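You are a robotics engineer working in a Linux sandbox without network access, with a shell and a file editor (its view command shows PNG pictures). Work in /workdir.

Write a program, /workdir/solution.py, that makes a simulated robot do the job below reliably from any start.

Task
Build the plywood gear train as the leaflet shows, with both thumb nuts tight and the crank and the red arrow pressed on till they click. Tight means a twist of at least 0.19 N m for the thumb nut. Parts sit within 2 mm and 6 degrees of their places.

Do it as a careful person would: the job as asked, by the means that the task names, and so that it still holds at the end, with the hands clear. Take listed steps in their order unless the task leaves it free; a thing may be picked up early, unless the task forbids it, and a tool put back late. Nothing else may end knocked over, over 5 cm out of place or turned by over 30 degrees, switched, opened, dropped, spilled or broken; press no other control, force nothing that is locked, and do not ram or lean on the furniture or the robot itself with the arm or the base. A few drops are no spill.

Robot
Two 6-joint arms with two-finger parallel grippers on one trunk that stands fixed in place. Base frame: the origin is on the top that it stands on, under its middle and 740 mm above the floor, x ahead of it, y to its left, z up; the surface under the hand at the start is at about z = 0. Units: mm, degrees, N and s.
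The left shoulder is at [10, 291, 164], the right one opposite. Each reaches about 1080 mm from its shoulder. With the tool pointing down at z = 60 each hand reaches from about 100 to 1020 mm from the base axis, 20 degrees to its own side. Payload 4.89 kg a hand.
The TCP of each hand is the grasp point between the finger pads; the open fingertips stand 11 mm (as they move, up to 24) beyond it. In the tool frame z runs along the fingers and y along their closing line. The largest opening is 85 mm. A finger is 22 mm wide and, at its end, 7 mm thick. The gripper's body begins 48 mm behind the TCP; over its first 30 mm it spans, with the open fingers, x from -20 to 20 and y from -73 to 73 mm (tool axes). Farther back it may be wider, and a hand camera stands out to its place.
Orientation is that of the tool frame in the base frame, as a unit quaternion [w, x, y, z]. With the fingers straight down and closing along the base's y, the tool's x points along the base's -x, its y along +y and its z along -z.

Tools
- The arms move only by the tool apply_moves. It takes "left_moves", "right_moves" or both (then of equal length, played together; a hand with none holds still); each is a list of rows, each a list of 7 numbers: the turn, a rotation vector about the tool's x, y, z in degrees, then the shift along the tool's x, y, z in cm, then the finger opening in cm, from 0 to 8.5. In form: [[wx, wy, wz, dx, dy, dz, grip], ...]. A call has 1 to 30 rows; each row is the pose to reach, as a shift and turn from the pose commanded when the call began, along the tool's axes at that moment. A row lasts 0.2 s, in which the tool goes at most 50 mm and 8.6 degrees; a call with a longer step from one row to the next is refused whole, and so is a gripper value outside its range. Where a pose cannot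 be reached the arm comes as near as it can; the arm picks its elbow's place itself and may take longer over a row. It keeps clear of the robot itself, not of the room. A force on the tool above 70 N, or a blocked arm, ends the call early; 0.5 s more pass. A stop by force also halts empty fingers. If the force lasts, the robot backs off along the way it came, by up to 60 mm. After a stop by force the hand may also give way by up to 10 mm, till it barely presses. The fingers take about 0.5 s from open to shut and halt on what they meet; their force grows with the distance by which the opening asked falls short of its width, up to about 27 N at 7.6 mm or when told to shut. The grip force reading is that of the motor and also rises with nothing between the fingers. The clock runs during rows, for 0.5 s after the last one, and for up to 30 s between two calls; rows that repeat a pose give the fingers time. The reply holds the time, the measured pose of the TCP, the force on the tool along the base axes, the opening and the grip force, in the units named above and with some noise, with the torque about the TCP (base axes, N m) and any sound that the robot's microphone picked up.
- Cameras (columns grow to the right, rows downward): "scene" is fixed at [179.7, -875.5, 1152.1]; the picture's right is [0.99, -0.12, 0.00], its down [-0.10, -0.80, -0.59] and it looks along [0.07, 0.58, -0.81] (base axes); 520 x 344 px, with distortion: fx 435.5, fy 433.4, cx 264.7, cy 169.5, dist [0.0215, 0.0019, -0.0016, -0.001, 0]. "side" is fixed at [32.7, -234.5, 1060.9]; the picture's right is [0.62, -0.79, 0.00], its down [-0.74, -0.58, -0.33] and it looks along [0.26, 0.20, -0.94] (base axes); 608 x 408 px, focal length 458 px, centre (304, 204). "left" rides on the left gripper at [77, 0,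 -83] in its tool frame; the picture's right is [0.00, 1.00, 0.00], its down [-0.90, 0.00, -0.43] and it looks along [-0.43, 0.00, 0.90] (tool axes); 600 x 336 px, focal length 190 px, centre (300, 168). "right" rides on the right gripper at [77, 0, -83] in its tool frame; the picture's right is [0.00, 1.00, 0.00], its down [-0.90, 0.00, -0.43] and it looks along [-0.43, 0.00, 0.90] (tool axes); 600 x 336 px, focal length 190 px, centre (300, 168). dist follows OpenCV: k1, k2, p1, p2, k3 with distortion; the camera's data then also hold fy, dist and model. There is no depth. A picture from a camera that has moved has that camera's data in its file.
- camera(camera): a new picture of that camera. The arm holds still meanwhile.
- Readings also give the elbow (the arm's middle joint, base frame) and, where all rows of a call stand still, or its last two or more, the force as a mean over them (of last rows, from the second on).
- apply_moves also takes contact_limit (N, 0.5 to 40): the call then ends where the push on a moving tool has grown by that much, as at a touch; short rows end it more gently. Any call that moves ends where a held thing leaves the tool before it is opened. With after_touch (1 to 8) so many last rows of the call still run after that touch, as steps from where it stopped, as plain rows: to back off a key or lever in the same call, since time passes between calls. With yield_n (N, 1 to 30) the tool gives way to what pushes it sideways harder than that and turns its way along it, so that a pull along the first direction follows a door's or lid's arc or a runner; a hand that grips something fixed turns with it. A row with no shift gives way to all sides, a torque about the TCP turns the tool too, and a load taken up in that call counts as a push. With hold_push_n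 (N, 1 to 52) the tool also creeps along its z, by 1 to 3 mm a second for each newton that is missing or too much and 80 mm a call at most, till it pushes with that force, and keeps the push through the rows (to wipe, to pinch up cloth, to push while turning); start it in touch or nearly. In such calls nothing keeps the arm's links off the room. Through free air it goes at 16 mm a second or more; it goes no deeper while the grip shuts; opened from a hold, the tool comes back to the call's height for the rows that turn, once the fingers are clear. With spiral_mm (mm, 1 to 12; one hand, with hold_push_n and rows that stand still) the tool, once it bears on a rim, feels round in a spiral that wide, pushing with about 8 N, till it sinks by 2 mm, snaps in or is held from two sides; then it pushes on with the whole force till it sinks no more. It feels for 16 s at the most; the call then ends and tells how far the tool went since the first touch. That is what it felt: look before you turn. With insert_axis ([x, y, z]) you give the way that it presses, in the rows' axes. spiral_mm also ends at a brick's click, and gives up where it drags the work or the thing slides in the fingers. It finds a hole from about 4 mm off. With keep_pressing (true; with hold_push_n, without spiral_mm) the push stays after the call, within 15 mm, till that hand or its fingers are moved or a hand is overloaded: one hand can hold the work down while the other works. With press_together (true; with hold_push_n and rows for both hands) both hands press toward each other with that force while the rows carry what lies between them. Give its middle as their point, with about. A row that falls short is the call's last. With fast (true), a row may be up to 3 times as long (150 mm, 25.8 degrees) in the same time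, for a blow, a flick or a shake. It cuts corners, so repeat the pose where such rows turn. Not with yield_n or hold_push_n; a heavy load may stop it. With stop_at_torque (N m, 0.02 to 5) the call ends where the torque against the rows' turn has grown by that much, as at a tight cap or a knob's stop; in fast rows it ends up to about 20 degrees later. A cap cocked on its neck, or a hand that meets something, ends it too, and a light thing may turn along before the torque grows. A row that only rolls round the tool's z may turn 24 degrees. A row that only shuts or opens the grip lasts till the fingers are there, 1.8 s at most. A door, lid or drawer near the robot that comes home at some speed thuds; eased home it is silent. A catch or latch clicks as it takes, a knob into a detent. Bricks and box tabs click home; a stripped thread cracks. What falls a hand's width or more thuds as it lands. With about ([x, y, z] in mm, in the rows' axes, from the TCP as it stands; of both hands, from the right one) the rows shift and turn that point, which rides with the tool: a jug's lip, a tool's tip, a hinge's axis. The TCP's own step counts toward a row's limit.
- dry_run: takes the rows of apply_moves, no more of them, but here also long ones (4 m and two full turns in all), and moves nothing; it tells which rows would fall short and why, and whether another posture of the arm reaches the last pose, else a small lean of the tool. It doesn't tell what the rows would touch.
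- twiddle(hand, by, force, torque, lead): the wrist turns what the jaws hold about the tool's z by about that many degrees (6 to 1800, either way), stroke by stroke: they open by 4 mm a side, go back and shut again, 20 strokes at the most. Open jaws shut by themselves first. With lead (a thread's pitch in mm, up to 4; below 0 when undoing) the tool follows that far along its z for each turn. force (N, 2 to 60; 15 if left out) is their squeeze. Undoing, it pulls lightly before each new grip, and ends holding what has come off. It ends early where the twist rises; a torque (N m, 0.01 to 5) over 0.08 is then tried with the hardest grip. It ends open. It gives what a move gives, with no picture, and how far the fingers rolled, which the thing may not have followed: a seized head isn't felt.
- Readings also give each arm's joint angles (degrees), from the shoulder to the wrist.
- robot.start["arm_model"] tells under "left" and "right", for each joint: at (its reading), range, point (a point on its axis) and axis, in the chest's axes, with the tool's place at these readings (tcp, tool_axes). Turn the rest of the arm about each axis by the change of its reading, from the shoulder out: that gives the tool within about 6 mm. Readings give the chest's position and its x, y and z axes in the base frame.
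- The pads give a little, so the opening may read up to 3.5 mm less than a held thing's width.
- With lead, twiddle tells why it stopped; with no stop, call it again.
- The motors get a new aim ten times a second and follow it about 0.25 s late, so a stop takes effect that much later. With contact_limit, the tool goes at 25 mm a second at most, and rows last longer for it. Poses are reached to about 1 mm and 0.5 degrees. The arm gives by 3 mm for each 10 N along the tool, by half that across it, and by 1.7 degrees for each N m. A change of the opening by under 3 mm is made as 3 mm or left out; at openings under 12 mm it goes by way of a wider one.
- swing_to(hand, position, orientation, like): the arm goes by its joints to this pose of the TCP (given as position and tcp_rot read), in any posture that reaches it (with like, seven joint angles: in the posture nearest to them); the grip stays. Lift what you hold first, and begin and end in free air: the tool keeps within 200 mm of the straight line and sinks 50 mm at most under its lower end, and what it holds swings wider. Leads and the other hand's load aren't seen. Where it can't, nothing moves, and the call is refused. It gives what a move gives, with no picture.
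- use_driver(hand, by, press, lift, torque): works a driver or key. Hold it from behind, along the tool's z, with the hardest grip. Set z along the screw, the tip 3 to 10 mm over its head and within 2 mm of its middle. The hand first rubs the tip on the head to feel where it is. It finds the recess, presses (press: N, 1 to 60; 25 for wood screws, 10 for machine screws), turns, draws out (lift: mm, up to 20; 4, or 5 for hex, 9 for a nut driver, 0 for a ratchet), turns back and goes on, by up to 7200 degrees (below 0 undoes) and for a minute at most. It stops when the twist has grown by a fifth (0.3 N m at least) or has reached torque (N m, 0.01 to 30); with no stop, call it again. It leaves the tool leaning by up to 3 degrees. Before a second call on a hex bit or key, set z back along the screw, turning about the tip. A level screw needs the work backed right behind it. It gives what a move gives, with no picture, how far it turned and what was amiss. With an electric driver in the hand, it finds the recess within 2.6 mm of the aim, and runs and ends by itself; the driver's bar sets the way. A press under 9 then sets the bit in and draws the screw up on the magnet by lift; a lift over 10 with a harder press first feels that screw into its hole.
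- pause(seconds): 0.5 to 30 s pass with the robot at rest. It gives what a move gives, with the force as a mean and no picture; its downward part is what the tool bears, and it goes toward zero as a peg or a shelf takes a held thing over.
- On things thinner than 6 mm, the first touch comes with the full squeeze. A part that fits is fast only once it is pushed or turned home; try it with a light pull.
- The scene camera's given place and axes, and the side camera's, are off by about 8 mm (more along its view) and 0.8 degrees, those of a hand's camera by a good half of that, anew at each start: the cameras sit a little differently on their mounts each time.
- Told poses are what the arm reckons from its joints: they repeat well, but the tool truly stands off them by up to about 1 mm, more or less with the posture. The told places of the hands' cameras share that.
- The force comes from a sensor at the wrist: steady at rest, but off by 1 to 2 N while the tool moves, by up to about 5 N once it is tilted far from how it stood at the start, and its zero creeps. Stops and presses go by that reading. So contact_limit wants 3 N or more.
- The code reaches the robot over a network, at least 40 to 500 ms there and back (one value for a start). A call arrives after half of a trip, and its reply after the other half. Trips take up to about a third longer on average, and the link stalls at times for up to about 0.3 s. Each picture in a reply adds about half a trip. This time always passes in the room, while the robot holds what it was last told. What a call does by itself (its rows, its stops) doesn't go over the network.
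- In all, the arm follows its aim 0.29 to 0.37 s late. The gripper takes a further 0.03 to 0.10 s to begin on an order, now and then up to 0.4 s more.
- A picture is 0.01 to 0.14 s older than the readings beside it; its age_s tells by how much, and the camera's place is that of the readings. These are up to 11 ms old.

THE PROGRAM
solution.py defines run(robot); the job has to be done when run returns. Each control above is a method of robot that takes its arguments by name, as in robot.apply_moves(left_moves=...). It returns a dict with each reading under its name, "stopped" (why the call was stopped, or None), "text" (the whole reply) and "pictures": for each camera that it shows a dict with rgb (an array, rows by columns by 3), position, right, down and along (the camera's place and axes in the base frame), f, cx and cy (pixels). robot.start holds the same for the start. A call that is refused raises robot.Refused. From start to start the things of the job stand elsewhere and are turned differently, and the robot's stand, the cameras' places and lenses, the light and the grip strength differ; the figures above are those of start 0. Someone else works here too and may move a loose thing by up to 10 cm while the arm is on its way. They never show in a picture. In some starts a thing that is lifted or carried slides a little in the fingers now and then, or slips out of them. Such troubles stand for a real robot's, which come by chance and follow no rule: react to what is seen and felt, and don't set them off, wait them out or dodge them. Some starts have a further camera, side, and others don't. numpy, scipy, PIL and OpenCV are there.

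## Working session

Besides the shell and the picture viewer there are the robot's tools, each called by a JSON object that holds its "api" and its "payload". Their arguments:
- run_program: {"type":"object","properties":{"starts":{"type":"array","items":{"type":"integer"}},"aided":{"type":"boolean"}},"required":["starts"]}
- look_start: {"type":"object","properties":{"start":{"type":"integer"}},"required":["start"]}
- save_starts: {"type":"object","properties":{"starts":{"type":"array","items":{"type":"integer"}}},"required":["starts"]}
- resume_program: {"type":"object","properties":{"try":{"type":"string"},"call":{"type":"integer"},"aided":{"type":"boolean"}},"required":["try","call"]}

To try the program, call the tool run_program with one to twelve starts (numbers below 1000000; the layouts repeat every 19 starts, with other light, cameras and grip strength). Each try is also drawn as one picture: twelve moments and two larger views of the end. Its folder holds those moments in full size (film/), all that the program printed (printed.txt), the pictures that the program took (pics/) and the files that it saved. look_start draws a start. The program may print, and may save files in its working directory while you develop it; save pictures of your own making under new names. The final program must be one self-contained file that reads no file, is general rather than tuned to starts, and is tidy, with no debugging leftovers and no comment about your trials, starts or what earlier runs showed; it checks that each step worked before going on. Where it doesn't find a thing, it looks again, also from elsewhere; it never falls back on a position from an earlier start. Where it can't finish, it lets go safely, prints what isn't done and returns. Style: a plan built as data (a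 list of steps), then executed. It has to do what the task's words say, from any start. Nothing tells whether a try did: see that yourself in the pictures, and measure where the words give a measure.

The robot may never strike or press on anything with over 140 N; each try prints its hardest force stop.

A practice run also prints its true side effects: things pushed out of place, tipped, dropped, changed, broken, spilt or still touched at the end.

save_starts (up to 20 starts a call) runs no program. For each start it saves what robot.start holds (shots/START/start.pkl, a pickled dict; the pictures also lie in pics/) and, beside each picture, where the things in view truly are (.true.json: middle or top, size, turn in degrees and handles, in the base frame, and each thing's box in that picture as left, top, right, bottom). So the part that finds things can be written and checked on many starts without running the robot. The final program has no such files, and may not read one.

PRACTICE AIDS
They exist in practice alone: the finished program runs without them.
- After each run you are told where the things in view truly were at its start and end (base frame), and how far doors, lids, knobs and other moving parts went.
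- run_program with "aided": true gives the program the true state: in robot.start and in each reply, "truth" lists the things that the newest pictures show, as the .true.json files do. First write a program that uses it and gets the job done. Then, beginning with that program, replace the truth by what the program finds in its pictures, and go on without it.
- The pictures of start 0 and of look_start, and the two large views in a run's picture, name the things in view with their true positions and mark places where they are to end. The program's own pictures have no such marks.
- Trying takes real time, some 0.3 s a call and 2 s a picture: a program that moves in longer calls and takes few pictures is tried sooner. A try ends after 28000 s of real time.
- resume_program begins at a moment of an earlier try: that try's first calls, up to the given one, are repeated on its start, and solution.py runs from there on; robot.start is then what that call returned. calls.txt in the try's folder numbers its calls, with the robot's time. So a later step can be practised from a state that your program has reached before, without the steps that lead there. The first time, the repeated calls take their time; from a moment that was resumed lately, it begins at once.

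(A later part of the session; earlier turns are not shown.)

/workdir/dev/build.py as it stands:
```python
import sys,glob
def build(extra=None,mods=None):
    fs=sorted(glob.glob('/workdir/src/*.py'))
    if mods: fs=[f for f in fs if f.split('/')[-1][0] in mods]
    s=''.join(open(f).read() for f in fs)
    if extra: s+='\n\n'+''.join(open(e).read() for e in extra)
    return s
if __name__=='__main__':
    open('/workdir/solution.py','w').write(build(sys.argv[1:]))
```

View /workdir/v/nut336.png

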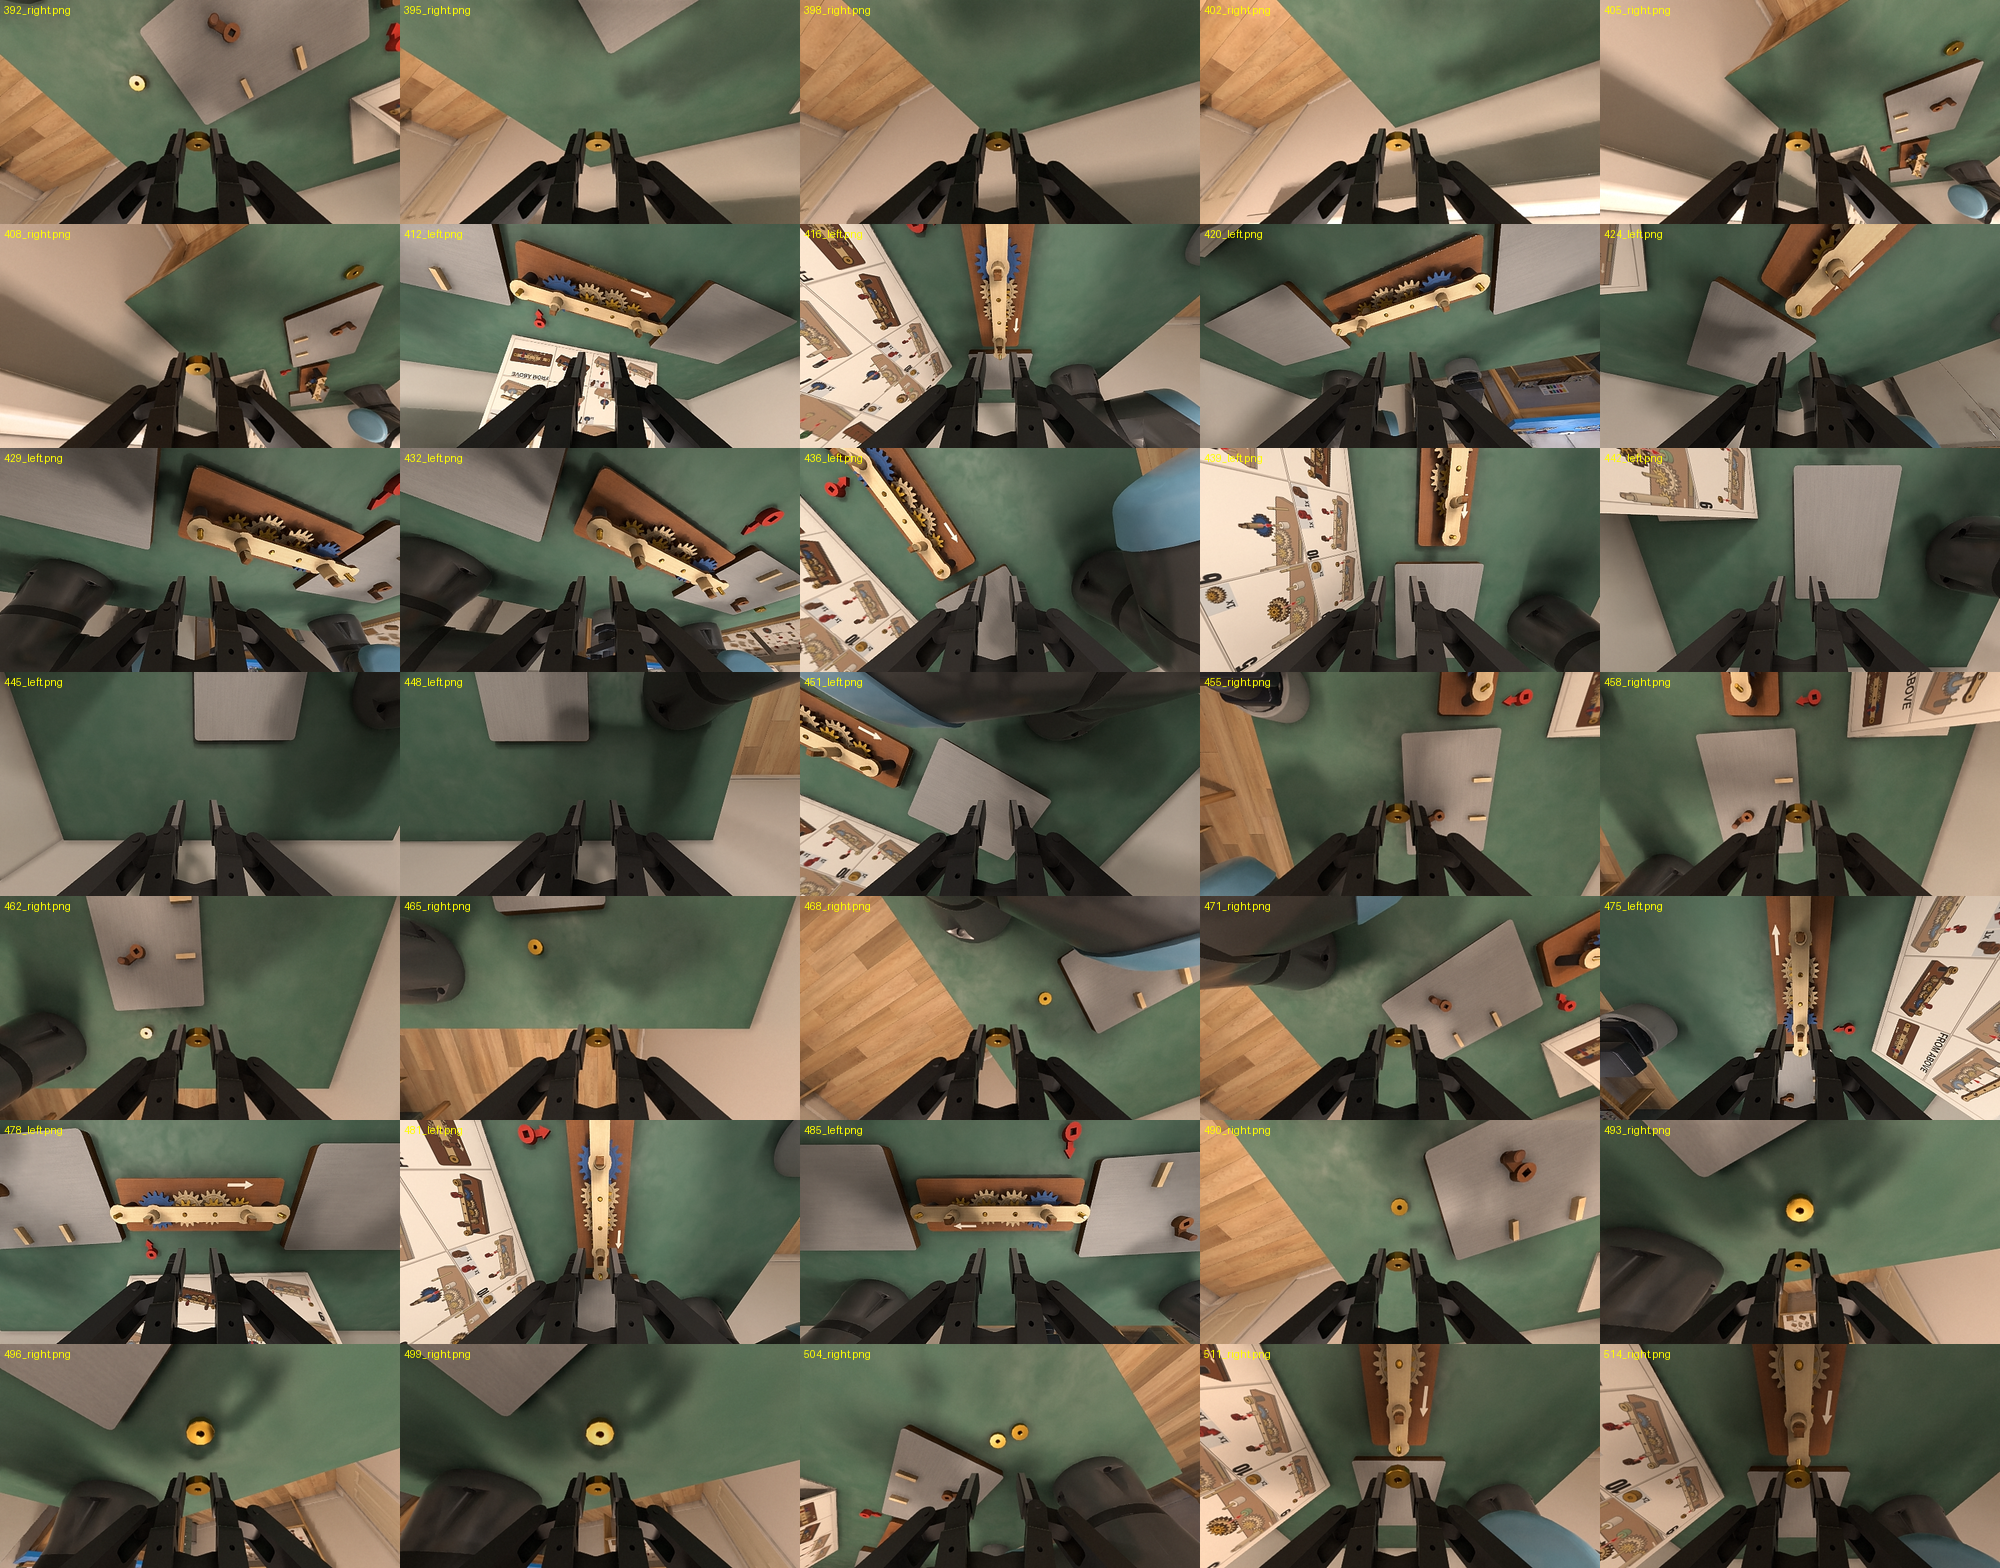

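```bash
cd /workdir && cp -r src src_041 && cp solution.py /tmp/solution_041.py && for n in 367 370 373 376 380 392 499 504; do echo $n $(cat runs/041_start336/pics/${n}_right.json); done; sed -n 335,372p runs/041_start336/calls.txt; sed -n 455,470p runs/041_start336/calls.txt; cat dev/mk.py; cat dev/spy.py; ls src dev
```

```text
367 {"position": [334.1, -250.7, 217.9], "right": [1.0, -0.0006, -0.003], "down": [0.0008, -0.9021, 0.4315], "along": [-0.0031, -0.4314, -0.9021], "f": 189.7, "cx": 300.0, "cy": 168.0, "age_s": 0.033}
370 {"position": [332.3, -232.2, 127.3], "right": [1.0, -0.0039, 0.0017], "down": [-0.0039, -0.6996, 0.7145], "along": [-0.0016, -0.7145, -0.6996], "f": 189.7, "cx": 300.0, "cy": 168.0, "age_s": 0.027}
373 {"position": [271.7, -277.5, 127.5], "right": [0.3454, 0.9385, 0.0026], "down": [0.6561, -0.2436, 0.7143], "along": [0.671, -0.245, -0.6998], "f": 189.7, "cx": 300.0, "cy": 168.0, "age_s": 0.032}
376 {"position": [293.0, -349.2, 127.3], "right": [-0.7619, 0.6477, -0.0006], "down": [0.4529, 0.5335, 0.7143], "along": [0.463, 0.5439, -0.6999], "f": 189.7, "cx": 300.0, "cy": 168.0, "age_s": 0.038}
380 {"position": [303.0, -421.9, 212.5], "right": [0.9736, -0.0038, 0.2282], "down": [0.158, -0.7099, -0.6863], "along": [0.1647, 0.7042, -0.6906], "f": 189.7, "cx": 300.0, "cy": 168.0, "age_s": 0.035}
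392 {"position": [291.3, -277.8, 219.1], "right": [0.4805, 0.877, 0.0038], "down": [0.791, -0.4351, 0.4301], "along": [0.3789, -0.2037, -0.9028], "f": 189.7, "cx": 300.0, "cy": 168.0, "age_s": 0.035}
499 {"position": [314.0, -330.4, 104.6], "right": [0.8674, -0.4977, 0.0015], "down": [-0.3513, -0.61, 0.7103], "along": [-0.3525, -0.6166, -0.7039], "f": 189.7, "cx": 300.0, "cy": 168.0, "age_s": 0.027}
504 {"position": [341.1, -465.0, 185.8], "right": [-0.7939, -0.608, -0.0007], "down": [-0.495, 0.6457, 0.5815], "along": [-0.3531, 0.462, -0.8136], "f": 189.7, "cx": 300.0, "cy": 168.0, "age_s": 0.032}
335 596.2 s apply_moves
336 602.9 s apply_moves
337 604.0 s pause
338 604.1 s camera
339 604.2 s dry_run
340 610.7 s apply_moves
341 611.8 s apply_moves
342 613.3 s apply_moves
343 615.2 s apply_moves
344 616.0 s apply_moves
345 616.9 s apply_moves
346 618.4 s apply_moves
347 620.9 s apply_moves
348 622.0 s pause
349 622.1 s camera
350 626.5 s apply_moves
351 627.6 s pause
352 627.6 s camera
353 634.3 s apply_moves
354 635.4 s pause
355 635.5 s camera
356 643.5 s apply_moves
357 644.6 s pause
358 644.6 s camera
359 653.8 s apply_moves
360 654.8 s pause
361 654.9 s camera
362 662.1 s apply_moves
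363 663.2 s pause
364 663.3 s camera
365 673.0 s apply_moves
366 675.9 s apply_moves
367 677.0 s pause
368 677.1 s camera
369 679.8 s apply_moves
370 680.9 s pause
371 681.0 s camera
372 687.7 s apply_moves
455 832.1 s pause
456 832.1 s camera
457 832.3 s dry_run
458 838.8 s apply_moves
459 839.9 s apply_moves
460 841.3 s apply_moves
461 845.4 s apply_moves
462 846.5 s pause
463 846.5 s camera
464 849.3 s apply_moves
465 850.4 s pause
466 850.5 s camera
467 852.5 s apply_moves
468 853.6 s apply_moves
469 854.6 s pause
470 854.7 s camera
# mk.py [run_dir step] [stop=N] [extra.py]: builds a dev solution with the spy
import sys,pickle,base64,zlib
sys.path.insert(0,'/workdir/dev')
from build import build
a=sys.argv[1:]; spy=open('/workdir/dev/spy.py').read(); extra=''
for x in list(a):
    if x.startswith('stop='): spy=spy.replace('#STOP#','STOP='+x[5:]); a.remove(x)
    if x.endswith('.py'): extra+=open(x).read(); a.remove(x)
if a:
    st=pickle.load(open('/workdir/runs/%s/spy.pkl'%a[0],'rb'))['states'][int(a[1])]
    spy=spy.replace('#RESUME#','RESUME=pickle.loads(zlib.decompress(base64.b64decode(%r)))'%base64.b64encode(zlib.compress(pickle.dumps(st))))
    print('resume',a[0],'call',st['call'])
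open('/workdir/solution.py','w').write(build()+'\n'+extra+'\n'+spy)
# ---- development harness: logs calls, views and beliefs; can resume at a step
import sys,pickle,time,traceback,base64,zlib
np.set_printoptions(precision=2,suppress=True,linewidth=200)
RESUME=None; LIMIT=3200; AFTER=None
#RESUME#
class Spy:
    def __init__(s,robot):
        s.robot=robot; s.start=robot.start; s.Refused=robot.Refused; s.n=0; s.truth=[]; s.views=[]; s.states={}; s.clock=0; s.last=robot.start
    def __getattr__(s,name):
        def f(**k):
            s.n+=1
            if s.clock>LIMIT: raise RuntimeError('too long')
            try: r=getattr(s.robot,name)(**k)
            except s.Refused as e: print('  #%d %s REFUSED %s'%(s.n,name,e)); raise
            if r.get('truth') is not None and name=='camera': s.truth=r['truth']
            if 'clock' in r and name!='camera': s.clock=r['clock']
            h='left' if 'left_moves' in k or k.get('hand')=='left' else 'right'
            o={a:b for a,b in k.items() if not a.endswith('_moves')}
            extra=' | '.join(l for l in r.get('text','').split('\n') if l and not l.split(':')[0].replace('left_','').replace('right_','') in('clock','position','tcp_rot','force','wrist_torque','width','finger_force','joint angles','elbow','chest position','chest axes','truth','mean force','head pan, tilt') and 'joints allow' not in l)
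            if name not in('camera','pause'):
                if h+'_position' in r: print('  #%d %.0fs %s %s%s %s p%s %s w%.1f %s'%(s.n,s.clock,name.replace('apply_moves',''),h[0],len(k.get(h+'_moves',[])),' '.join('%s=%s'%(a[:7],np.round(b,2) if not isinstance(b,str) else b) for a,b in o.items()),np.array(r[h+'_position']),'F%s T%s'%(np.array(r[h+'_force']),np.array(r[h+'_wrist_torque'])) if extra else '',r[h+'_width'],extra[:520]))
                else: print('  #%d %s %s'%(s.n,name,extra[:200]))
            elif 'sound' in extra: print('  #%d %s'%(s.n,extra[:200]))
            return r
        return f
ALLKINDS={k.name:k for k in(BASE,LEAFLET,GEAR_BOARD,BRIDGE_BOARD,*KIT)}
NAMES={'base':'gear train base','gear board':'gear parts board','bridge board':'bridge parts board','leaflet':'gear train leaflet'}
def vs_truth(spy,kind,pose):
    T=[t for t in spy.truth if t['name']==NAMES.get(kind.name,kind.name)]
    c=apply(pose,kind.middle); txt='%s c%s yaw %.1f tilt %.1f'%(kind.name,c,yaw_of(pose),tilt_of(pose))
    if T:
        t=min(T,key=lambda t:norm(c-t['centre'])); txt+=' ~err%s yaw %.0f tilt %.0f'%(np.round(c-t['centre'],1),t['yaw'],t['tilt'])
    return txt
def state_of(b):
    return dict(things=[(t.kind.name,t.pose.copy()) for t in b.things],fitted={PLAN.index(s):b.things.index(t) for s,t in b.fitted.items() if t in b.things},left=b.left,
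        arms=[dict(mount=a.mount.copy(),cast=a.cast,home=a.home.copy(),pose=a.pose.copy(),opening=a.opening,grip=a.grip,hold=a.hold.copy(),origin=a.origin,span=a.span,load=b.things.index(a.load) if a.load in b.things else None) for a in b.arms])
def restore(b,st):
    b.things=[Thing(ALLKINDS[n],np.array(p)) for n,p in st['things']]; b.base=b.things[0] if b.things else None; b.left=st['left']; b.walls=room_walls(b.left,734 if b.things[1].pose[0,3]>472 else 685)
    b.fitted={PLAN[i]:b.things[j] for i,j in st['fitted'].items()}
    for a,d in zip(b.arms,st['arms']):
        a.mount,a.cast,a.home,a.grip,a.hold=d['mount'],d['cast'],d['home'],d['grip'],d['hold']; a.origin=d.get('origin'); a.span=d.get('span',0); a.load=None if d['load'] is None else b.things[d['load']]
def wrap_method(cls,name,before=None,after=None):
    old=getattr(cls,name)
    def new(self,*a,**k):
        ctx=before(self,*a,**k) if before else None
        if ctx=='skip': return
        try: r=old(self,*a,**k)
        except Trouble as e:
            if name in('attempt','survey'): print('TROUBLE #%d %s'%(self.robot.n,e))
            raise
        if after: after(self,r,ctx,*a,**k)
        return r
    setattr(cls,name,new)
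def hook():
    def pic(b,v,_,arm):
        v.n=b.robot.n; b.robot.views.append(dict(n=v.n,cam=arm.name,tool=v.tool,state=state_of(b),truth=b.robot.truth,tag=[f.name for f in traceback.extract_stack() if f.name not in('new','pic','picture','<module>','run')][-4:],f=v.f,centre=v.centre))
    wrap_method(Bench,'picture',after=pic)
    def pre_survey(b):
        if RESUME: restore(b,RESUME['state']); return 'skip'
    def surveyed(b,r,_):
        print('wall',b.left,'back',b.walls[1].pose[0,3]-b.walls[1].half[0],[(a.name,(inverse(CAMERA_MOUNT)@a.mount)[:3,3],turn_of(inverse(CAMERA_MOUNT)@a.mount)) for a in b.arms])
        b.robot.truth=[t for v in b.robot.views for t in v['truth']]
        for t in b.things: print(' found',vs_truth(b.robot,t.kind,t.pose))
    wrap_method(Bench,'survey',pre_survey,surveyed)
    def pre_step(b,step):
        i=PLAN.index(step)
        if (RESUME and i<RESUME['step'] and not b.tries) or (STOP is not None and i>=STOP): b.done.add(step); return 'skip'
        print('=== step',i,step,'call',b.robot.n,'clock',b.robot.clock); b.robot.states.setdefault(i,dict(step=i,call=b.robot.n,state=state_of(b))); sys.stdout.flush()
    def post_step(b,r,_,step):
        if step not in b.done: return
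        t=b.fitted[step]; l=inverse(b.base.pose)@t.pose
        print(' done',r,'local',apply(l,t.kind.middle)-t.kind.middle-(step.x,0,step.z),'spin %.1f'%wrap(yaw_of(l),t.kind.period or 1),vs_truth(b.robot,t.kind,t.pose))
    wrap_method(Builder,'carry_out',pre_step,lambda b,r,c,step:(post_step(b,r,c,step),globals().get('after_step',lambda *a:0)(b,step))); wrap_method(Builder,'attempt')
    wrap_method(Bench,'walk_round',after=lambda b,r,_,arm,t,*a:len(r)!=1 and print(' round',len(r),vs_truth(b.robot,t.kind,t.pose)))
    wrap_method(Bench,'spot',after=lambda b,r,_,t,*a:print(' spot',b.robot.n,'%.2f'%r,vs_truth(b.robot,t.kind,t.pose)))
    wrap_method(Planner,'choose_move',after=lambda b,r,_,t,*a:r and print(' move',r.arm.name,'direct' if r.direct else 'interim','lean %.0f/%.0f worth %.2f width %.0f open %.0f daring %d'%(lean_of(t.pose@r.grasp),lean_of(r.goal@r.grasp),r.worth,r.width,r.opening,b.daring),'goal',r.goal[:3,3],'tilt %.0f'%tilt_of(r.goal)))
    def seen(b,r,old,view):
        arm=view.arm; c=arm.load.kind.middle; print(' load',b.robot.n,'sup',np.round(r,2),'d',np.round(apply(arm.hold,c)-apply(old,c),1),np.round(turn_of(arm.hold@inverse(old)),1),vs_truth(b.robot,arm.load.kind,arm.load.pose))
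    wrap_method(Handler,'see_load',lambda b,v:[v.arm.hold.copy()],lambda b,r,o,v:seen(b,r,o[0],v))
    wrap_method(Bench,'refit_base',lambda b,*a:[b.base.pose.copy()],lambda b,r,o,*a:print(' base sup',SUP.pop('refit_base',''),'d',(b.base.pose-o[0])[:2,3],'%.2f'%wrap(yaw_of(b.base.pose)-yaw_of(o[0])),vs_truth(b.robot,BASE,b.base.pose).split('~')[-1]))
    wrap_method(Rig,'feel',after=lambda b,r,_,arm,goal,*a,**k:print('   felt',r,'miss',np.round((arm.pose-goal)[:3,3],1),'h %.1f'%b.height(arm.load.kind,arm.pose@arm.hold) if arm.load else ''))
    wrap_method(Builder,'find_on_pin',after=lambda b,r,_,step,t,*a:print(' onpin',b.robot.n,r if r is None else '%.1f'%r,vs_truth(b.robot,t.kind,t.pose)))
    wrap_method(Builder,'read_shaft',after=lambda b,r,_,t:print(' shaft',b.robot.n,vs_truth(b.robot,t.kind,t.pose)))
    wrap_method(Bench,'take_stock',after=lambda b,r,_,*a:b.fitted and print(' stock',[(t.kind.name,t.middle.round().tolist()) for t in b.things if t not in b.fitted.values()]))
    global fit
    old_fit=fit
    def fit(*a,**k):
        r=old_fit(*a,**k); who=sys._getframe(1); name=who.f_code.co_name
        while name in('<genexpr>','best','best_fit'): who=who.f_back; name=who.f_code.co_name
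        if name in('<listcomp>',): name=who.f_back.f_code.co_name
        if name=='refit_spin' and who.f_back.f_code.co_name=='point': SUP['point']=max(SUP.get('point',0),round(r[1],2))
        if name in('refit_base','seize','walk_round','find_on_pin','read_square'): SUP.setdefault(name,[]).append(round(r[1],2))
        return r
    def sups(name): return lambda *a:print('   sups',name,(lambda l:l if len(l)<12 else l[:6]+['max',max(l)])(SUP.pop(name,'')),SUP.pop('read_square',''))
    wrap_method(Bench,'walk_round',after=lambda b,r,*a:len(r)>1 and sups('walk_round')()); wrap_method(Builder,'find_on_pin',after=sups('find_on_pin')); wrap_method(Handler,'seize',after=sups('seize')); wrap_method(Builder,'point',after=lambda b,r,_,step:print(' point',b.robot.n,r,SUP.pop('point',''),vs_truth(b.robot,step.kind,b.fitted[step].pose),'base yaw %.1f'%yaw_of(b.base.pose)))
    wrap_method(Builder,'read_shaft',after=sups(''))
    wrap_method(Search,'hanging',after=lambda s,r,*a:print(' hanging %.2f'%r[1],r[0][:3,3],'yaw %.0f tilt %.1f'%(yaw_of(r[0]),tilt_of(r[0]))))
SUP={}
STOP=None
#STOP#
_run=run
def run(robot):
    out=sys.stdout; sys.stdout=open('log.txt','w'); spy=Spy(robot); hook(); t0=time.process_time()
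    if RESUME: spy.n=RESUME['call']
    import signal
    def late(*a): raise RuntimeError('too much processor time')
    try: signal.signal(signal.SIGVTALRM,late); signal.setitimer(signal.ITIMER_VIRTUAL,1200)
    except Exception as e: print('no timer',e)
    try: _run(spy)
    except Exception as e: traceback.print_exc(file=sys.stdout); print('EXC',repr(e),file=out)
    finally:
        print('END clock',spy.clock,'cpu %.0f'%(time.process_time()-t0),'MB',__import__('resource').getrusage(0).ru_maxrss//1000); sys.stdout.flush()
        pickle.dump(dict(views=spy.views,states=spy.states),open('spy.pkl','wb'))
        lines=[l.strip() for l in open('log.txt')]
        print([l[4:12] for l in lines if l.startswith('=== step')][-1:],[l[8:70] for l in lines if l.startswith('TROUBLE')][:9],[l[:60] for l in lines if l.startswith(('END','Stopped','The gear'))],file=out)
dev:
build.py
bw.py
bw2.py
bw3.py
c1.py
c2.py
c3.py
c4.py
c5.py
c6.py
c7.py
c8.py
c9.py
cands.py
check_end.py
colours.pkl
crops.py
d1.py
data.py
e1.py
e2.py
e3.py
e30.py
e4.py
e40.py
e41.py
e42.py
e5.py
e6.py
e7.py
ed.py
ex_base.py
f1.py
fake.py
g1.py
k1.py
k2.py
k3.py
k4.py
l1.py
l2.py
leaf.py
log.sh
m1.py
m2.py
m3.py
m4.py
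mk.py
mounts.pkl
n1.py
p1.py
p2.py
poses.pkl
q1.py
q10.py
q2.py
q3.py
q4.py
q5.py
q6.py
q7.py
q8.py
q9.py
r1.py
rv.py
s1.py
s2.py
s3.py
s4.py
shape0.py
spy.py
t1.py
t2.py
t3.py
t4.py
t5.py
truths.py
u1.py
u10.py
u11.py
u12.py
u13.py
u14.py
u15.py
u16.py
u17.py
u18.py
u2.py
u3.py
u4.py
u5.py
u6.py
u7.py
u8.py
u9.py
up.py
v1.py
v2.py
v3.py
v4.py
w1.py
w2.py
x1.py
x2.py
x3.py
x4.py
x5.py
x6.py
x7.py
x8.py
x8b.py
x9.py
x_drop.py
x_dry.py
x_dry2.py
x_fault.py
x_over.py
x_rand.py
x_torque.py
x_turn.py
y1.py
y2.py
y3.py
y4.py
y5.py

src:
a_geometry.py
b_shapes.py
c_arm.py
d_vision.py
d_vision2.py
e_rig.py
f_bench.py
g_grasps.py
h_skills.py
i_plan.py
```

```bash
cd /workdir && sed -n 1180,1350p solution.py
```

```text
                pose, support = fit(kind, start, self.views, self.solids, (1, 1, 4, tilt, tilt, 8))
                found.append((pose, self.sureness(kind, pose, self.views, support)))
        return max(found, key=lambda result: result[1])


# ----------------------------------------------------------------------------
# Moving the arms among the known things.
# ----------------------------------------------------------------------------

CRUISE = 125.0      # on longer ways, all of the hand and its load stays above this
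NO_LOAD = np.zeros((0, 4))
MAST = [cylinder(56, 0, 90), box(-110, 74, -27, 27, 88, 108), box(-300, 25, -25, 25, 100, 1000)]


class Trouble(Exception):
    """Something did not go as planned."""


def straight(start, goal, step=4.0):
    """Poses on the straight way from one pose to another, without the first."""
    way, twist = goal[:3, 3] - start[:3, 3], turn_of(inverse(start) @ goal)
    count = max(1, math.ceil(max(norm(way) / step, norm(twist) / 2.5)))
    return np.array([shift(way * k / count) @ start @ turn(twist * k / count) for k in range(1, count + 1)])


def creeping(*corners):
    """Poses in short steps through the corners that are given."""
    corners = [corner for corner in corners if corner is not None]
    return np.vstack([straight(a, b, 3.2) for a, b in zip(corners, corners[1:])])


def spaced(start, poses, stride):
    """As few of the poses as make rows of at most that stride."""
    rows, last, previous = [], start, None
    for pose in poses:
        step = inverse(last) @ pose
        if previous is not None and (norm(step[:3, 3]) > stride or norm(turn_of(step)) > 8.2):
            rows.append(previous)
            last = previous
        previous = pose
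    return rows + [previous]


def rows_for(arm, poses):
    """One row for each pose. Rows count from the arm's last aim, which its readings only scatter round."""
    return {arm.name + "_moves": [[*map(float, turn_of(step)), *map(float, step[:3, 3] / 10), arm.grip / 10]
                                  for step in inverse(arm.aim) @ poses]}


class Rig:
    """The robot, and what is known of the table."""

    def __init__(self, robot):
        self.robot = robot
        self.arms = [Arm(name, robot.start) for name in ("left", "right")]
        self.things = []
        self.walls = []
        self.snaps = 0

    def other(self, arm):
        return self.arms[arm is self.arms[0]]

    def solids(self, *but):
        feet = [cylinder(70, 0, 235, *arm.root[:2]) for arm in self.arms]
        loose = [solid for thing in self.things if thing not in but for solid in thing.solids()]
        return MAST + feet + self.walls + loose

    def call(self, control, **arguments):
        try:
            reply = getattr(self.robot, control)(**arguments)
        except self.robot.Refused as refusal:
            raise Trouble(f"the robot refused a move: {refusal}")
        self.snaps += any(sound in str(reply.get("heard")) for sound in ("snap", "click"))
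        for arm in self.arms:
            arm.read(reply)
            if arm.load and arm.opening < max(arm.span - 6, 1.2):
                part, arm.load, arm.aim = arm.load, None, arm.pose
                self.let_fall(part, arm.pose @ arm.hold)
                raise Trouble(f"the {part.kind.name} slipped out of the fingers")
        return reply

    def let_fall(self, part, pose):
        """Takes a part to lie on what is beneath that pose."""
        way = straight(pose, shift(0, 0, -pose[2, 3] - part.kind.radius) @ pose, 1.0)
        part.pose = way[np.argmax(solid_gaps(placed(way, part.kind.balls), self.solids(part)) < 0)]

    def in_reach(self, arm, poses):
        """Whether the robot itself finds that it can go through the poses."""
        with contextlib.suppress(self.robot.Refused):
            return "fall short" not in self.robot.dry_run(**rows_for(arm, poses[-30:]))["text"]
        return True

    def play(self, arm, poses, **options):
        """Moves through the poses, till something stops the hand."""
        for first in range(0, len(poses), 30):
            goals = np.array(poses[first:first + 30])
            reply = self.call("apply_moves", **rows_for(arm, goals), **options)
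            aim = goals[-1]
            if reply["stopped"]:
                line = np.vstack([straight(a, b, 0.1) for a, b in zip([arm.aim, *goals], goals)])
                aim = line[np.linalg.norm(line[:, :3, 3] - arm.pose[:3, 3], axis=1).argmin()]
            miss = inverse(aim) @ arm.pose
            lost = "hold_push_n" in options or norm(miss[:3, 3]) > 2.5 or norm(turn_of(miss)) > 2
            trust = 1 if lost else 0.4 if options else 0.15
            arm.aim = rigid(aim @ nudge(trust * np.r_[miss[:3, 3], turn_of(miss)]))
            arm.caution += 4 * ("robot's body" in reply["text"])
            if reply["stopped"] or "out of reach" in reply["text"]:
                break
        return reply

    def follow(self, arm, poses, stride=44.0):
        """Moves through free air. Returns whether the hand got to the last pose."""
        reply = self.play(arm, spaced(arm.aim, poses, stride))
        if reply["stopped"]:
            raise Trouble(f"the {arm.name} hand met something on its way")
        miss = inverse(arm.pose) @ poses[-1]
        return norm(miss[:3, 3]) < 8 and norm(turn_of(miss)) < 3

    def glide(self, arm, goal, stride=25.0, via=None):
        if not self.follow(arm, creeping(arm.aim, via, goal), stride):
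            raise Trouble(f"the {arm.name} hand did not arrive")

    def feel(self, arm, goal, limit, via=None):
        """Goes slowly toward the goal. Returns whether it met something on the way."""
        met = bool(self.play(arm, creeping(arm.aim, via, goal), contact_limit=limit)["stopped"])
        if not met and norm(arm.pose[:3, 3] - goal[:3, 3]) > 6:
            raise Trouble(f"the {arm.name} hand did not arrive")
        return met

    def set_grip(self, arm, opening):
        arm.grip = float(np.clip(opening, 0, OPEN))
        self.play(arm, [arm.aim])

    def gaps(self, arm, poses, opening, solids, load=NO_LOAD, daring=0, moving=False):
        """For each pose, the room around the hand and its load; below zero where the arm can't take it."""
        gaps = solid_gaps(placed(poses, np.vstack([hand_balls(opening), load])), solids)
        return np.where(arm.reaches(poses, load, self.other(arm), solids, daring, moving), gaps, -1000.0)

    def routes(self, arm, goal, load):
        """Ways to the goal, the shortest first: straight; up, over and down; by the arm's front, turning there;
        and the same at some distance from the arm's foot."""
        ends = np.array([arm.pose, goal])
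        start, end = arm.wrist_coordinates(ends)
        hanging = np.vstack([hand_balls(arm.opening)[:56], load])[:, :3]
        lowest = min(apply(pose, hanging)[:, 2].min() for pose in ends)
        cruise = CRUISE + TOOL_LENGTH + np.linalg.norm(hanging, axis=1)[hanging[:, 2] > 0].max()
        if lowest > CRUISE or norm(goal[:2, 3] - arm.pose[:2, 3]) < 90:
            yield self.sweep(arm, [start, end], False)
        options = itertools.product((0, 350, 420), (False, True), (0, 60, 130, 210), (False, True))
        for least, detour, rise, curved in options:
            height, above = max(start[2], end[2], cruise) + rise, []
            for place in (start, end):
                away = place[:2] - arm.root[:2]
                above.append(np.r_[arm.root[:2] + unit(away) * max(norm(away), least), height, place[3:]])
            turning = [np.r_[arm.front[:2], place[2:]] for place in above if detour]
            yield self.sweep(arm, [start, above[0], *turning, above[1], end], curved)

    @staticmethod
    def sweep(arm, corners, curved):
        """Tool poses along wrist coordinates; a curved way keeps its distance from the arm's foot."""
        way = []
        for a, b in zip(corners, corners[1:]):
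            share = np.linspace(0, 1, 2 + int(norm(b[:3] - a[:3]) / 11 + np.abs(b[3:] - a[3:]).sum() / 2))[1:, None]
            leg = a + (b - a) * share
            if curved:
                p, q = (complex(*(place[:2] - arm.root[:2])) for place in (a, b))
                arc = p * (q / p) ** share[:, 0]
                leg[:, :2] = arm.root[:2] + np.column_stack([arc.real, arc.imag])
            way.append(leg)
        return arm.poses_at(np.vstack(way))
```

```bash
cd /workdir && python dev/mk.py stop=10 && cat dev/log.sh && sed -n 560,757p /tmp/solution_041.py
```

```text
#!/bin/sh
# log.sh run [from-pattern] : the log without plain moves
sed -n "/${2:-^wall\|^===}/,\$p" /workdir/runs/$1/log.txt | grep -v '^  #.* w[0-9.]* $' | grep -v '^  File\|^    [a-z~^]\|^ *[~^]*$' | sed "s,stops so far: [0-9]*. the hardest at [0-9]* N[ |]*,," | grep -v "^  #.* w[0-9.]* $" | sed 's/; the commanded pose now lies on the row.s line, as far along as the tool got//; s/the force on the tool changed by as much as was asked/TOUCH/; s/; the commanded pose is now the measured one//' | cut -c1-${3:-420}
BRIDGE = Kind("bridge plate", bridge_shape(), 180, True,
              tuple(Handle(22.2, (0, 6), range(90, 360, 180), shift(x, 0, 0)) for x in (0, -20, 20, -38, 38, -88, 88)))
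CRANK = Kind("crank", crank_shape(), 360, False,
             (*ring_handles(11, 12), Handle(12, (7, 21), frame=shift(0, -28, 0)), faces(0, 22, 5, y=-28)))
ARROW = Kind("arrow", arrow_shape(), 360, False, (*ring_handles(11, 12), faces(0, 6, 6, y=-23)))
SQUARE = Kind("square", square_shape())
TOOTH = {PINION: 36, OUTPUT_GEAR: 20}       # the turn from tooth to tooth of the gears that end in a square
LOOKALIKES = {NUT: [about(NUT.middle, 180 * X)],    # turns after which a kind looks nearly the same
              DOUBLE_GEAR: [turn(spin * Z) for spin in range(20, 180, 20)]}
GEARS = (PINION, DOUBLE_GEAR, OUTPUT_GEAR)
RATIO = 18 / 10


# ----------------------------------------------------------------------------
# The arms: their kinematics and their bulk.
# ----------------------------------------------------------------------------

UPPER_ARM, FOREARM, ARM_OFFSET, WRIST_LINK, TOOL_LENGTH = 425.0, 392.0, 134.0, 100.0, 242.0
CAMERA_MOUNT = frame(Y, (-0.9026, 0, -0.4305), (-0.4305, 0, 0.9026), (77, 0, -83))
OPEN = 85.0
KNUCKLE_SLACK = 7.0     # the balls that cover the hand stand out by this much before its knuckles
CAUTION = 5.0       # kept between a hand and its own arm; it grows where the robot stops a hand short
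HAND_BULK = np.array([(0, -69, -50, 35), (0, 69, -50, 35), (0, -44, 2, 34), (0, 44, 2, 34),
                      (88, 0, -102, 35), (-21, 0, -99, 64)], float)     # as the robot reckons it against itself


def tip_reach(opening):
    """How far the fingertips stand beyond the TCP; they swing on a link as they shut."""
    return math.sqrt(57.5 ** 2 - (opening / 2 - 5.7) ** 2) - 33.35


def pointing_down(position, camera_side, lean=0.0):
    """A tool pose with its camera toward that heading; a positive lean puts the fingers under it."""
    return shift(position) @ turn(camera_side * Z) @ turn((180 - lean) * Y) @ turn(180 * Z)


def finger_solids(opening):
    tip, y = tip_reach(opening), opening / 2
    solids = [box(-20, 20, -40, 40, -110, -48)]
    for s in (-1, 1):
        solids += [box(-11, 11, s * y, s * (y + 9), tip - 44, tip),
                   box(-18, 18, s * (y - 1), s * (y + 32), tip - 90, tip - 40)]
    return solids


def hand_balls(opening):
    """Balls (x, y, z, radius) in the tool's frame that cover the gripper and its camera."""
    tip, y = tip_reach(opening), opening / 2
    balls = [(x, s * (y + out), tip - back, 0) for s in (-1, 1) for x in (-11, -4, 4, 11)
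             for back, out in ((0, 0), (0, 7), (6, 0), (9, 8.5), (18, 0), (18, 9), (28, 9))]
    for s in (-1, 1):
        balls += [(x, s * (y + out), tip - 50, 13) for x in (-8, 8) for out in (8, 24)]
        balls += [(0, s * (y + 20), tip - 72, 25), (0, s * 52, -78, 27), (0, s * 16, -68, 25)]
    balls += [(0, 0, -115, 50), (0, 0, -160, 46), (-42, 0, -104, 34), (80, 0, -101, 30), (55, 0, -122, 22)]
    return np.array(balls, float)


def placed(poses, balls):
    """The balls in each of the poses."""
    centres = balls[:, :3] @ poses[:, :3, :3].transpose(0, 2, 1) + poses[:, None, :3, 3]
    return np.concatenate([centres, np.broadcast_to(balls[:, 3:], centres.shape[:2] + (1,))], 2)


def ball_gaps(a, b):
    """For each pose, the least gap between two sets of balls."""
    apart = np.sqrt(sum((a[:, :, None, k] - b[:, None, :, k]) ** 2 for k in range(3)))
    return (apart - a[:, :, None, 3] - b[:, None, :, 3]).min((1, 2))


def solid_gaps(balls, solids, table=True):
    """For each pose, the least gap between its balls and the table or the solids."""
    gaps = (balls[..., 2] - balls[..., 3]).min(1) if table else np.full(len(balls), np.inf)
    centres, radii = np.ascontiguousarray(balls[..., :3]), balls[..., 3]
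    low = np.array([(centres[..., k] - radii).min() for k in range(3)]) - 20
    high = np.array([(centres[..., k] + radii).max() for k in range(3)]) + 20
    for solid in solids:
        extent = np.abs(solid.pose[:3, :3]) @ solid.half
        if (solid.pose[:3, 3] + extent > low).all() and (solid.pose[:3, 3] - extent < high).all():
            gaps = np.minimum(gaps, (solid.distance(centres) - radii).min(1))
    return gaps


class Arm:
    """One arm. The sums are those of the right arm; the left one is its mirror image."""

    def __init__(self, name, start):
        model = start["arm_model"][name]
        self.name = name
        self.side = 1 if name == "left" else -1
        self.mirror = np.array([1.0, -self.side, 1.0])
        self.root = np.array(model["point"][0]) + start["chest position"]
        self.limits = np.delete(np.array(model["range"]), 2, 0) + (3, -3)
        self.limits[2], self.limits[4] = (20, 158), (52, 128)   # neither stretched nor folded, the wrist near square
        self.home = pointing_down((330, self.root[1] + 80 * self.side, 260), 180 + 20 * self.side)
        self.front = np.array([330.0, 250 * self.side, 0])
        self.mount = CAMERA_MOUNT
        self.cast = np.zeros(2)
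        self.load, self.origin = None, None     # the part in the fingers, and the pose that it was taken from
        self.hold, self.span = np.eye(4), 0.0   # its pose in the tool's frame, and its width across the fingers
        self.caution = CAUTION
        self.read(start)
        self.aim, self.grip = self.pose, min(OPEN, self.opening)

    def read(self, reply):
        w, x, y, z = reply[self.name + "_tcp_rot"]
        self.pose = shift(reply[self.name + "_position"])
        self.pose[:3, :3] = Rotation.from_quat([x, y, z, w]).as_matrix()
        self.opening = reply[self.name + "_width"]

    @property
    def facing(self):
        """The heading of the side of the hand that has the camera."""
        return heading(self.pose[:3, 0])

    def _plane(self, wrists):
        """The arm's swing, and the directions along and across its plane."""
        away = (wrists - self.root) * self.mirror
        far = np.maximum(np.hypot(away[:, 0], away[:, 1]), ARM_OFFSET)
        swing = np.arctan2(away[:, 1], away[:, 0]) - np.arcsin(ARM_OFFSET / far)
        ahead = np.column_stack([np.cos(swing), np.sin(swing), 0 * swing])
        return swing, ahead, np.cross(Z, ahead)

    def wrist_coordinates(self, poses):
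        """The wrist's place, its link's slope and its last two joints, for each tool pose."""
        wrists = poses[:, :3, 3] - TOOL_LENGTH * poses[:, :3, 2]
        _, ahead, across = self._plane(wrists)
        x, z = poses[:, :3, 0] * self.mirror, poses[:, :3, 2] * self.mirror
        link = unit(np.cross(z, across))
        angles = [np.arctan2((link * ahead).sum(1), link[:, 2]), np.arccos((z * across).sum(1).clip(-1, 1)),
                  np.arctan2((np.cross(x, link) * z).sum(1), -(link * x).sum(1))]
        return np.column_stack([wrists, *np.degrees(angles)])

    def poses_at(self, coordinates):
        _, ahead, across = self._plane(coordinates[:, :3])
        slope, bend, roll = np.radians(coordinates[:, 3:]).T[..., None]
        link = ahead * np.sin(slope) + Z * np.cos(slope)
        z = across * np.cos(bend) + np.cross(across, link) * np.sin(bend)
        x = -link * np.cos(roll) - np.cross(z, link) * np.sin(roll)
        x, z = x * self.mirror, z * self.mirror
        poses = np.tile(np.eye(4), (len(x), 1, 1))
        poses[:, :3] = np.stack([x, np.cross(z, x), z, coordinates[:, :3] + TOOL_LENGTH * z], 2)
        return poses

    def posture(self, poses, play=0.0):
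        """Whether the joints allow it, given that much play, and balls that cover the links, for each pose."""
        coordinates = self.wrist_coordinates(poses)
        swing, ahead, across = self._plane(coordinates[:, :3])
        slope = np.radians(coordinates[:, 3:4])
        link = ahead * np.sin(slope) + Z * np.cos(slope)
        wrist = (coordinates[:, :3] - self.root) * self.mirror
        end = wrist - WRIST_LINK * link - ARM_OFFSET * across
        out, up = (end * ahead).sum(1), end[:, 2]
        cosine = (out ** 2 + up ** 2 - UPPER_ARM ** 2 - FOREARM ** 2) / (2 * UPPER_ARM * FOREARM)
        bend = np.arccos(cosine.clip(-1, 1))
        lift = np.arctan2(out, up) - np.arctan2(FOREARM * np.sin(bend), UPPER_ARM + FOREARM * np.cos(bend))
        joints = np.column_stack([np.degrees([swing, lift, bend, lift + bend - slope[:, 0] + np.pi / 2]).T,
                                  coordinates[:, 4:]])
        possible = ((joints >= self.limits[:, 0] - play) & (joints <= self.limits[:, 1] + play)).all(1) & (out > 30)
        possible &= (joints[:, 1] > -49.5) | (np.abs(joints[:, 0] + 60.5) > 24.5)      # the elbow and the mast
        elbow = UPPER_ARM * (ahead * np.sin(lift)[:, None] + Z * np.cos(lift)[:, None])
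        z = poses[:, :3, 2] * self.mirror
        balls = [(0 * end - Z * down, radius) for down, radius in ((150, 78), (105, 68), (55, 63), (0, 63))]
        balls += [(across * y, 63) for y in (50, 100, 150)]
        balls += [(across * 138 + elbow * k, 53) for k in np.linspace(0.14, 1, 8)]
        balls += [(elbow + across * y, 60) for y in (80, 20)]
        balls += [(elbow + (end - elbow) * k + across * 7, 42) for k in np.linspace(0.15, 1, 8)]
        balls += [(end + across * y, 44) for y in (-10, 65, 130)]
        balls += [(wrist - link * 50, 42), (wrist, 46), (wrist - z * 20, 44), (wrist + z * 45, 42)]
        return possible, np.stack([np.column_stack([centre * self.mirror + self.root, np.full(len(end), radius)])
                                   for centre, radius in balls], 1)

    def balls(self, parked=False):
        """The whole arm as it stands, or, with some room to spare, as it does when it is parked."""
        pose = (self.home if parked else self.pose)[None]
        balls = np.concatenate([self.posture(pose)[1], placed(pose, hand_balls(self.opening)[::-1][:27])], 1)
        return balls + (0, 0, 0, 12 * parked)

    def reaches(self, poses, load, other, solids, daring, moving):
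        """Which poses the arm can take, clear of itself and the other arm, and with its links clear of the solids.
        A plan takes the other arm to be parked; a move takes it as it stands, and gives the joints some play."""
        possible, links = self.posture(poses, 1.8 * moving)
        hand = placed(poses, np.vstack([HAND_BULK, load[::5] + (0, 0, 0, 15)]))
        stub = 2 * links[:, 24:25] - links[:, 23:24] - (0, 0, 0, 12)    # the forearm stands out beyond the wrist
        return (possible & (ball_gaps(hand, links[:, :15]) > self.caution - daring)
                & (ball_gaps(links[:, 26:], links[:, :13]) > 30)
                & (ball_gaps(np.concatenate([links[:, 9:], hand], 1), other.balls(not moving)) > 20)
                & (solid_gaps(np.concatenate([links[:, 15:], stub], 1), solids) > 15))


# ----------------------------------------------------------------------------
# Seeing: shapes are laid over the hand cameras' pictures and moved till they fit.
# ----------------------------------------------------------------------------

GAMMA = 2.0                             # edges lie truest in linear light
FLAT = (30, 30, 0.02, 0.02, 0.02, 20)   # how far a fit may move a pose: x, y, z and the three turns
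LYING = (30, 30, 1, 20, 20, 20)
FREE = (30, 30, 10, 20, 20, 20)
FROM_AFAR = (8, 5, 3, 2, 1.5, 1, 1)     # within how many pixels edges are sought, round by round, for a large thing
```

{"api": "run_program", "payload": {"starts": [336], "aided": true}}

```text
start 336: the program ran to its end; ended at 893 s after 413 calls; force stops 0; side effects: none; picture: runs/042_start336/film.png
truly, at the start (base frame, mm): gear train base middle [320.0, 95.0, 37.0], turned -90.0 degrees; drive pinion middle [438.0, 544.0, 34.0], turned -117.0 degrees; double gear middle [364.0, 400.0, 24.0], turned -77.0 degrees; double gear middle [351.0, 558.0, 8.0], turned 98.0 degrees; output gear middle [210.0, 215.0, 25.0], turned -138.0 degrees; short spacer middle [397.0, 297.0, 21.0], turned 27.0 degrees; tall spacer middle [275.0, 387.0, 25.0], turned -88.0 degrees; pillar sleeve middle [250.0, -189.0, 34.0], turned 131.0 degrees; pillar sleeve middle [309.0, -146.0, 34.0], turned -87.0 degrees; bridge plate middle [372.0, -194.0, 28.0], turned -87.0 degrees; thumb nut middle [283.0, -390.0, 6.0], turned -24.0 degrees; thumb nut middle [183.0, -160.0, 6.0], turned -156.0 degrees; crank middle [282.0, -236.0, 27.0], turned -57.0 degrees; arrow middle [414.0, -10.0, 6.0], turned -80.0 degrees; gear train leaflet middle [581.0, 140.0, 133.0], turned -89.0 degrees; gear parts board middle [320.0, 390.0, 8.0], turned -90.0 degrees
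truly, at the end (base frame, mm): gear train base middle [318.0, 95.0, 37.0], turned -89.0 degrees; drive pinion middle [317.0, 159.0, 56.0], turned 91.0 degrees; double gear middle [318.0, 117.0, 30.0], turned 91.0 degrees; double gear middle [318.0, 74.0, 39.0], turned -92.0 degrees; output gear middle [319.0, 31.0, 65.0], turned -87.0 degrees; short spacer middle [319.0, 74.0, 27.0], turned -31.0 degrees; tall spacer middle [319.0, 32.0, 31.0], turned 102.0 degrees; pillar sleeve middle [320.0, -17.0, 38.0], turned 176.0 degrees; pillar sleeve middle [316.0, 207.0, 38.0], turned 2.0 degrees; bridge plate middle [318.0, 95.0, 59.0], turned -89.0 degrees; thumb nut middle [283.0, -390.0, 6.0], turned -24.0 degrees; thumb nut middle [316.0, 207.0, 68.0], turned 148.0 degrees; crank middle [282.0, -235.0, 27.0], turned -57.0 degrees; arrow middle [414.0, -10.0, 6.0], turned -80.0 degrees; gear parts board middle [320.0, 390.0, 8.0], turned -90.0 degrees; bridge parts board middle [310.0, -198.0, 13.0], turned -87.0 degrees
['step 9 t'] ['#313 the thumb nut seems to have moved'] ['The gear train is built.', 'END clock 892.8 cpu 93 MB 350']
```

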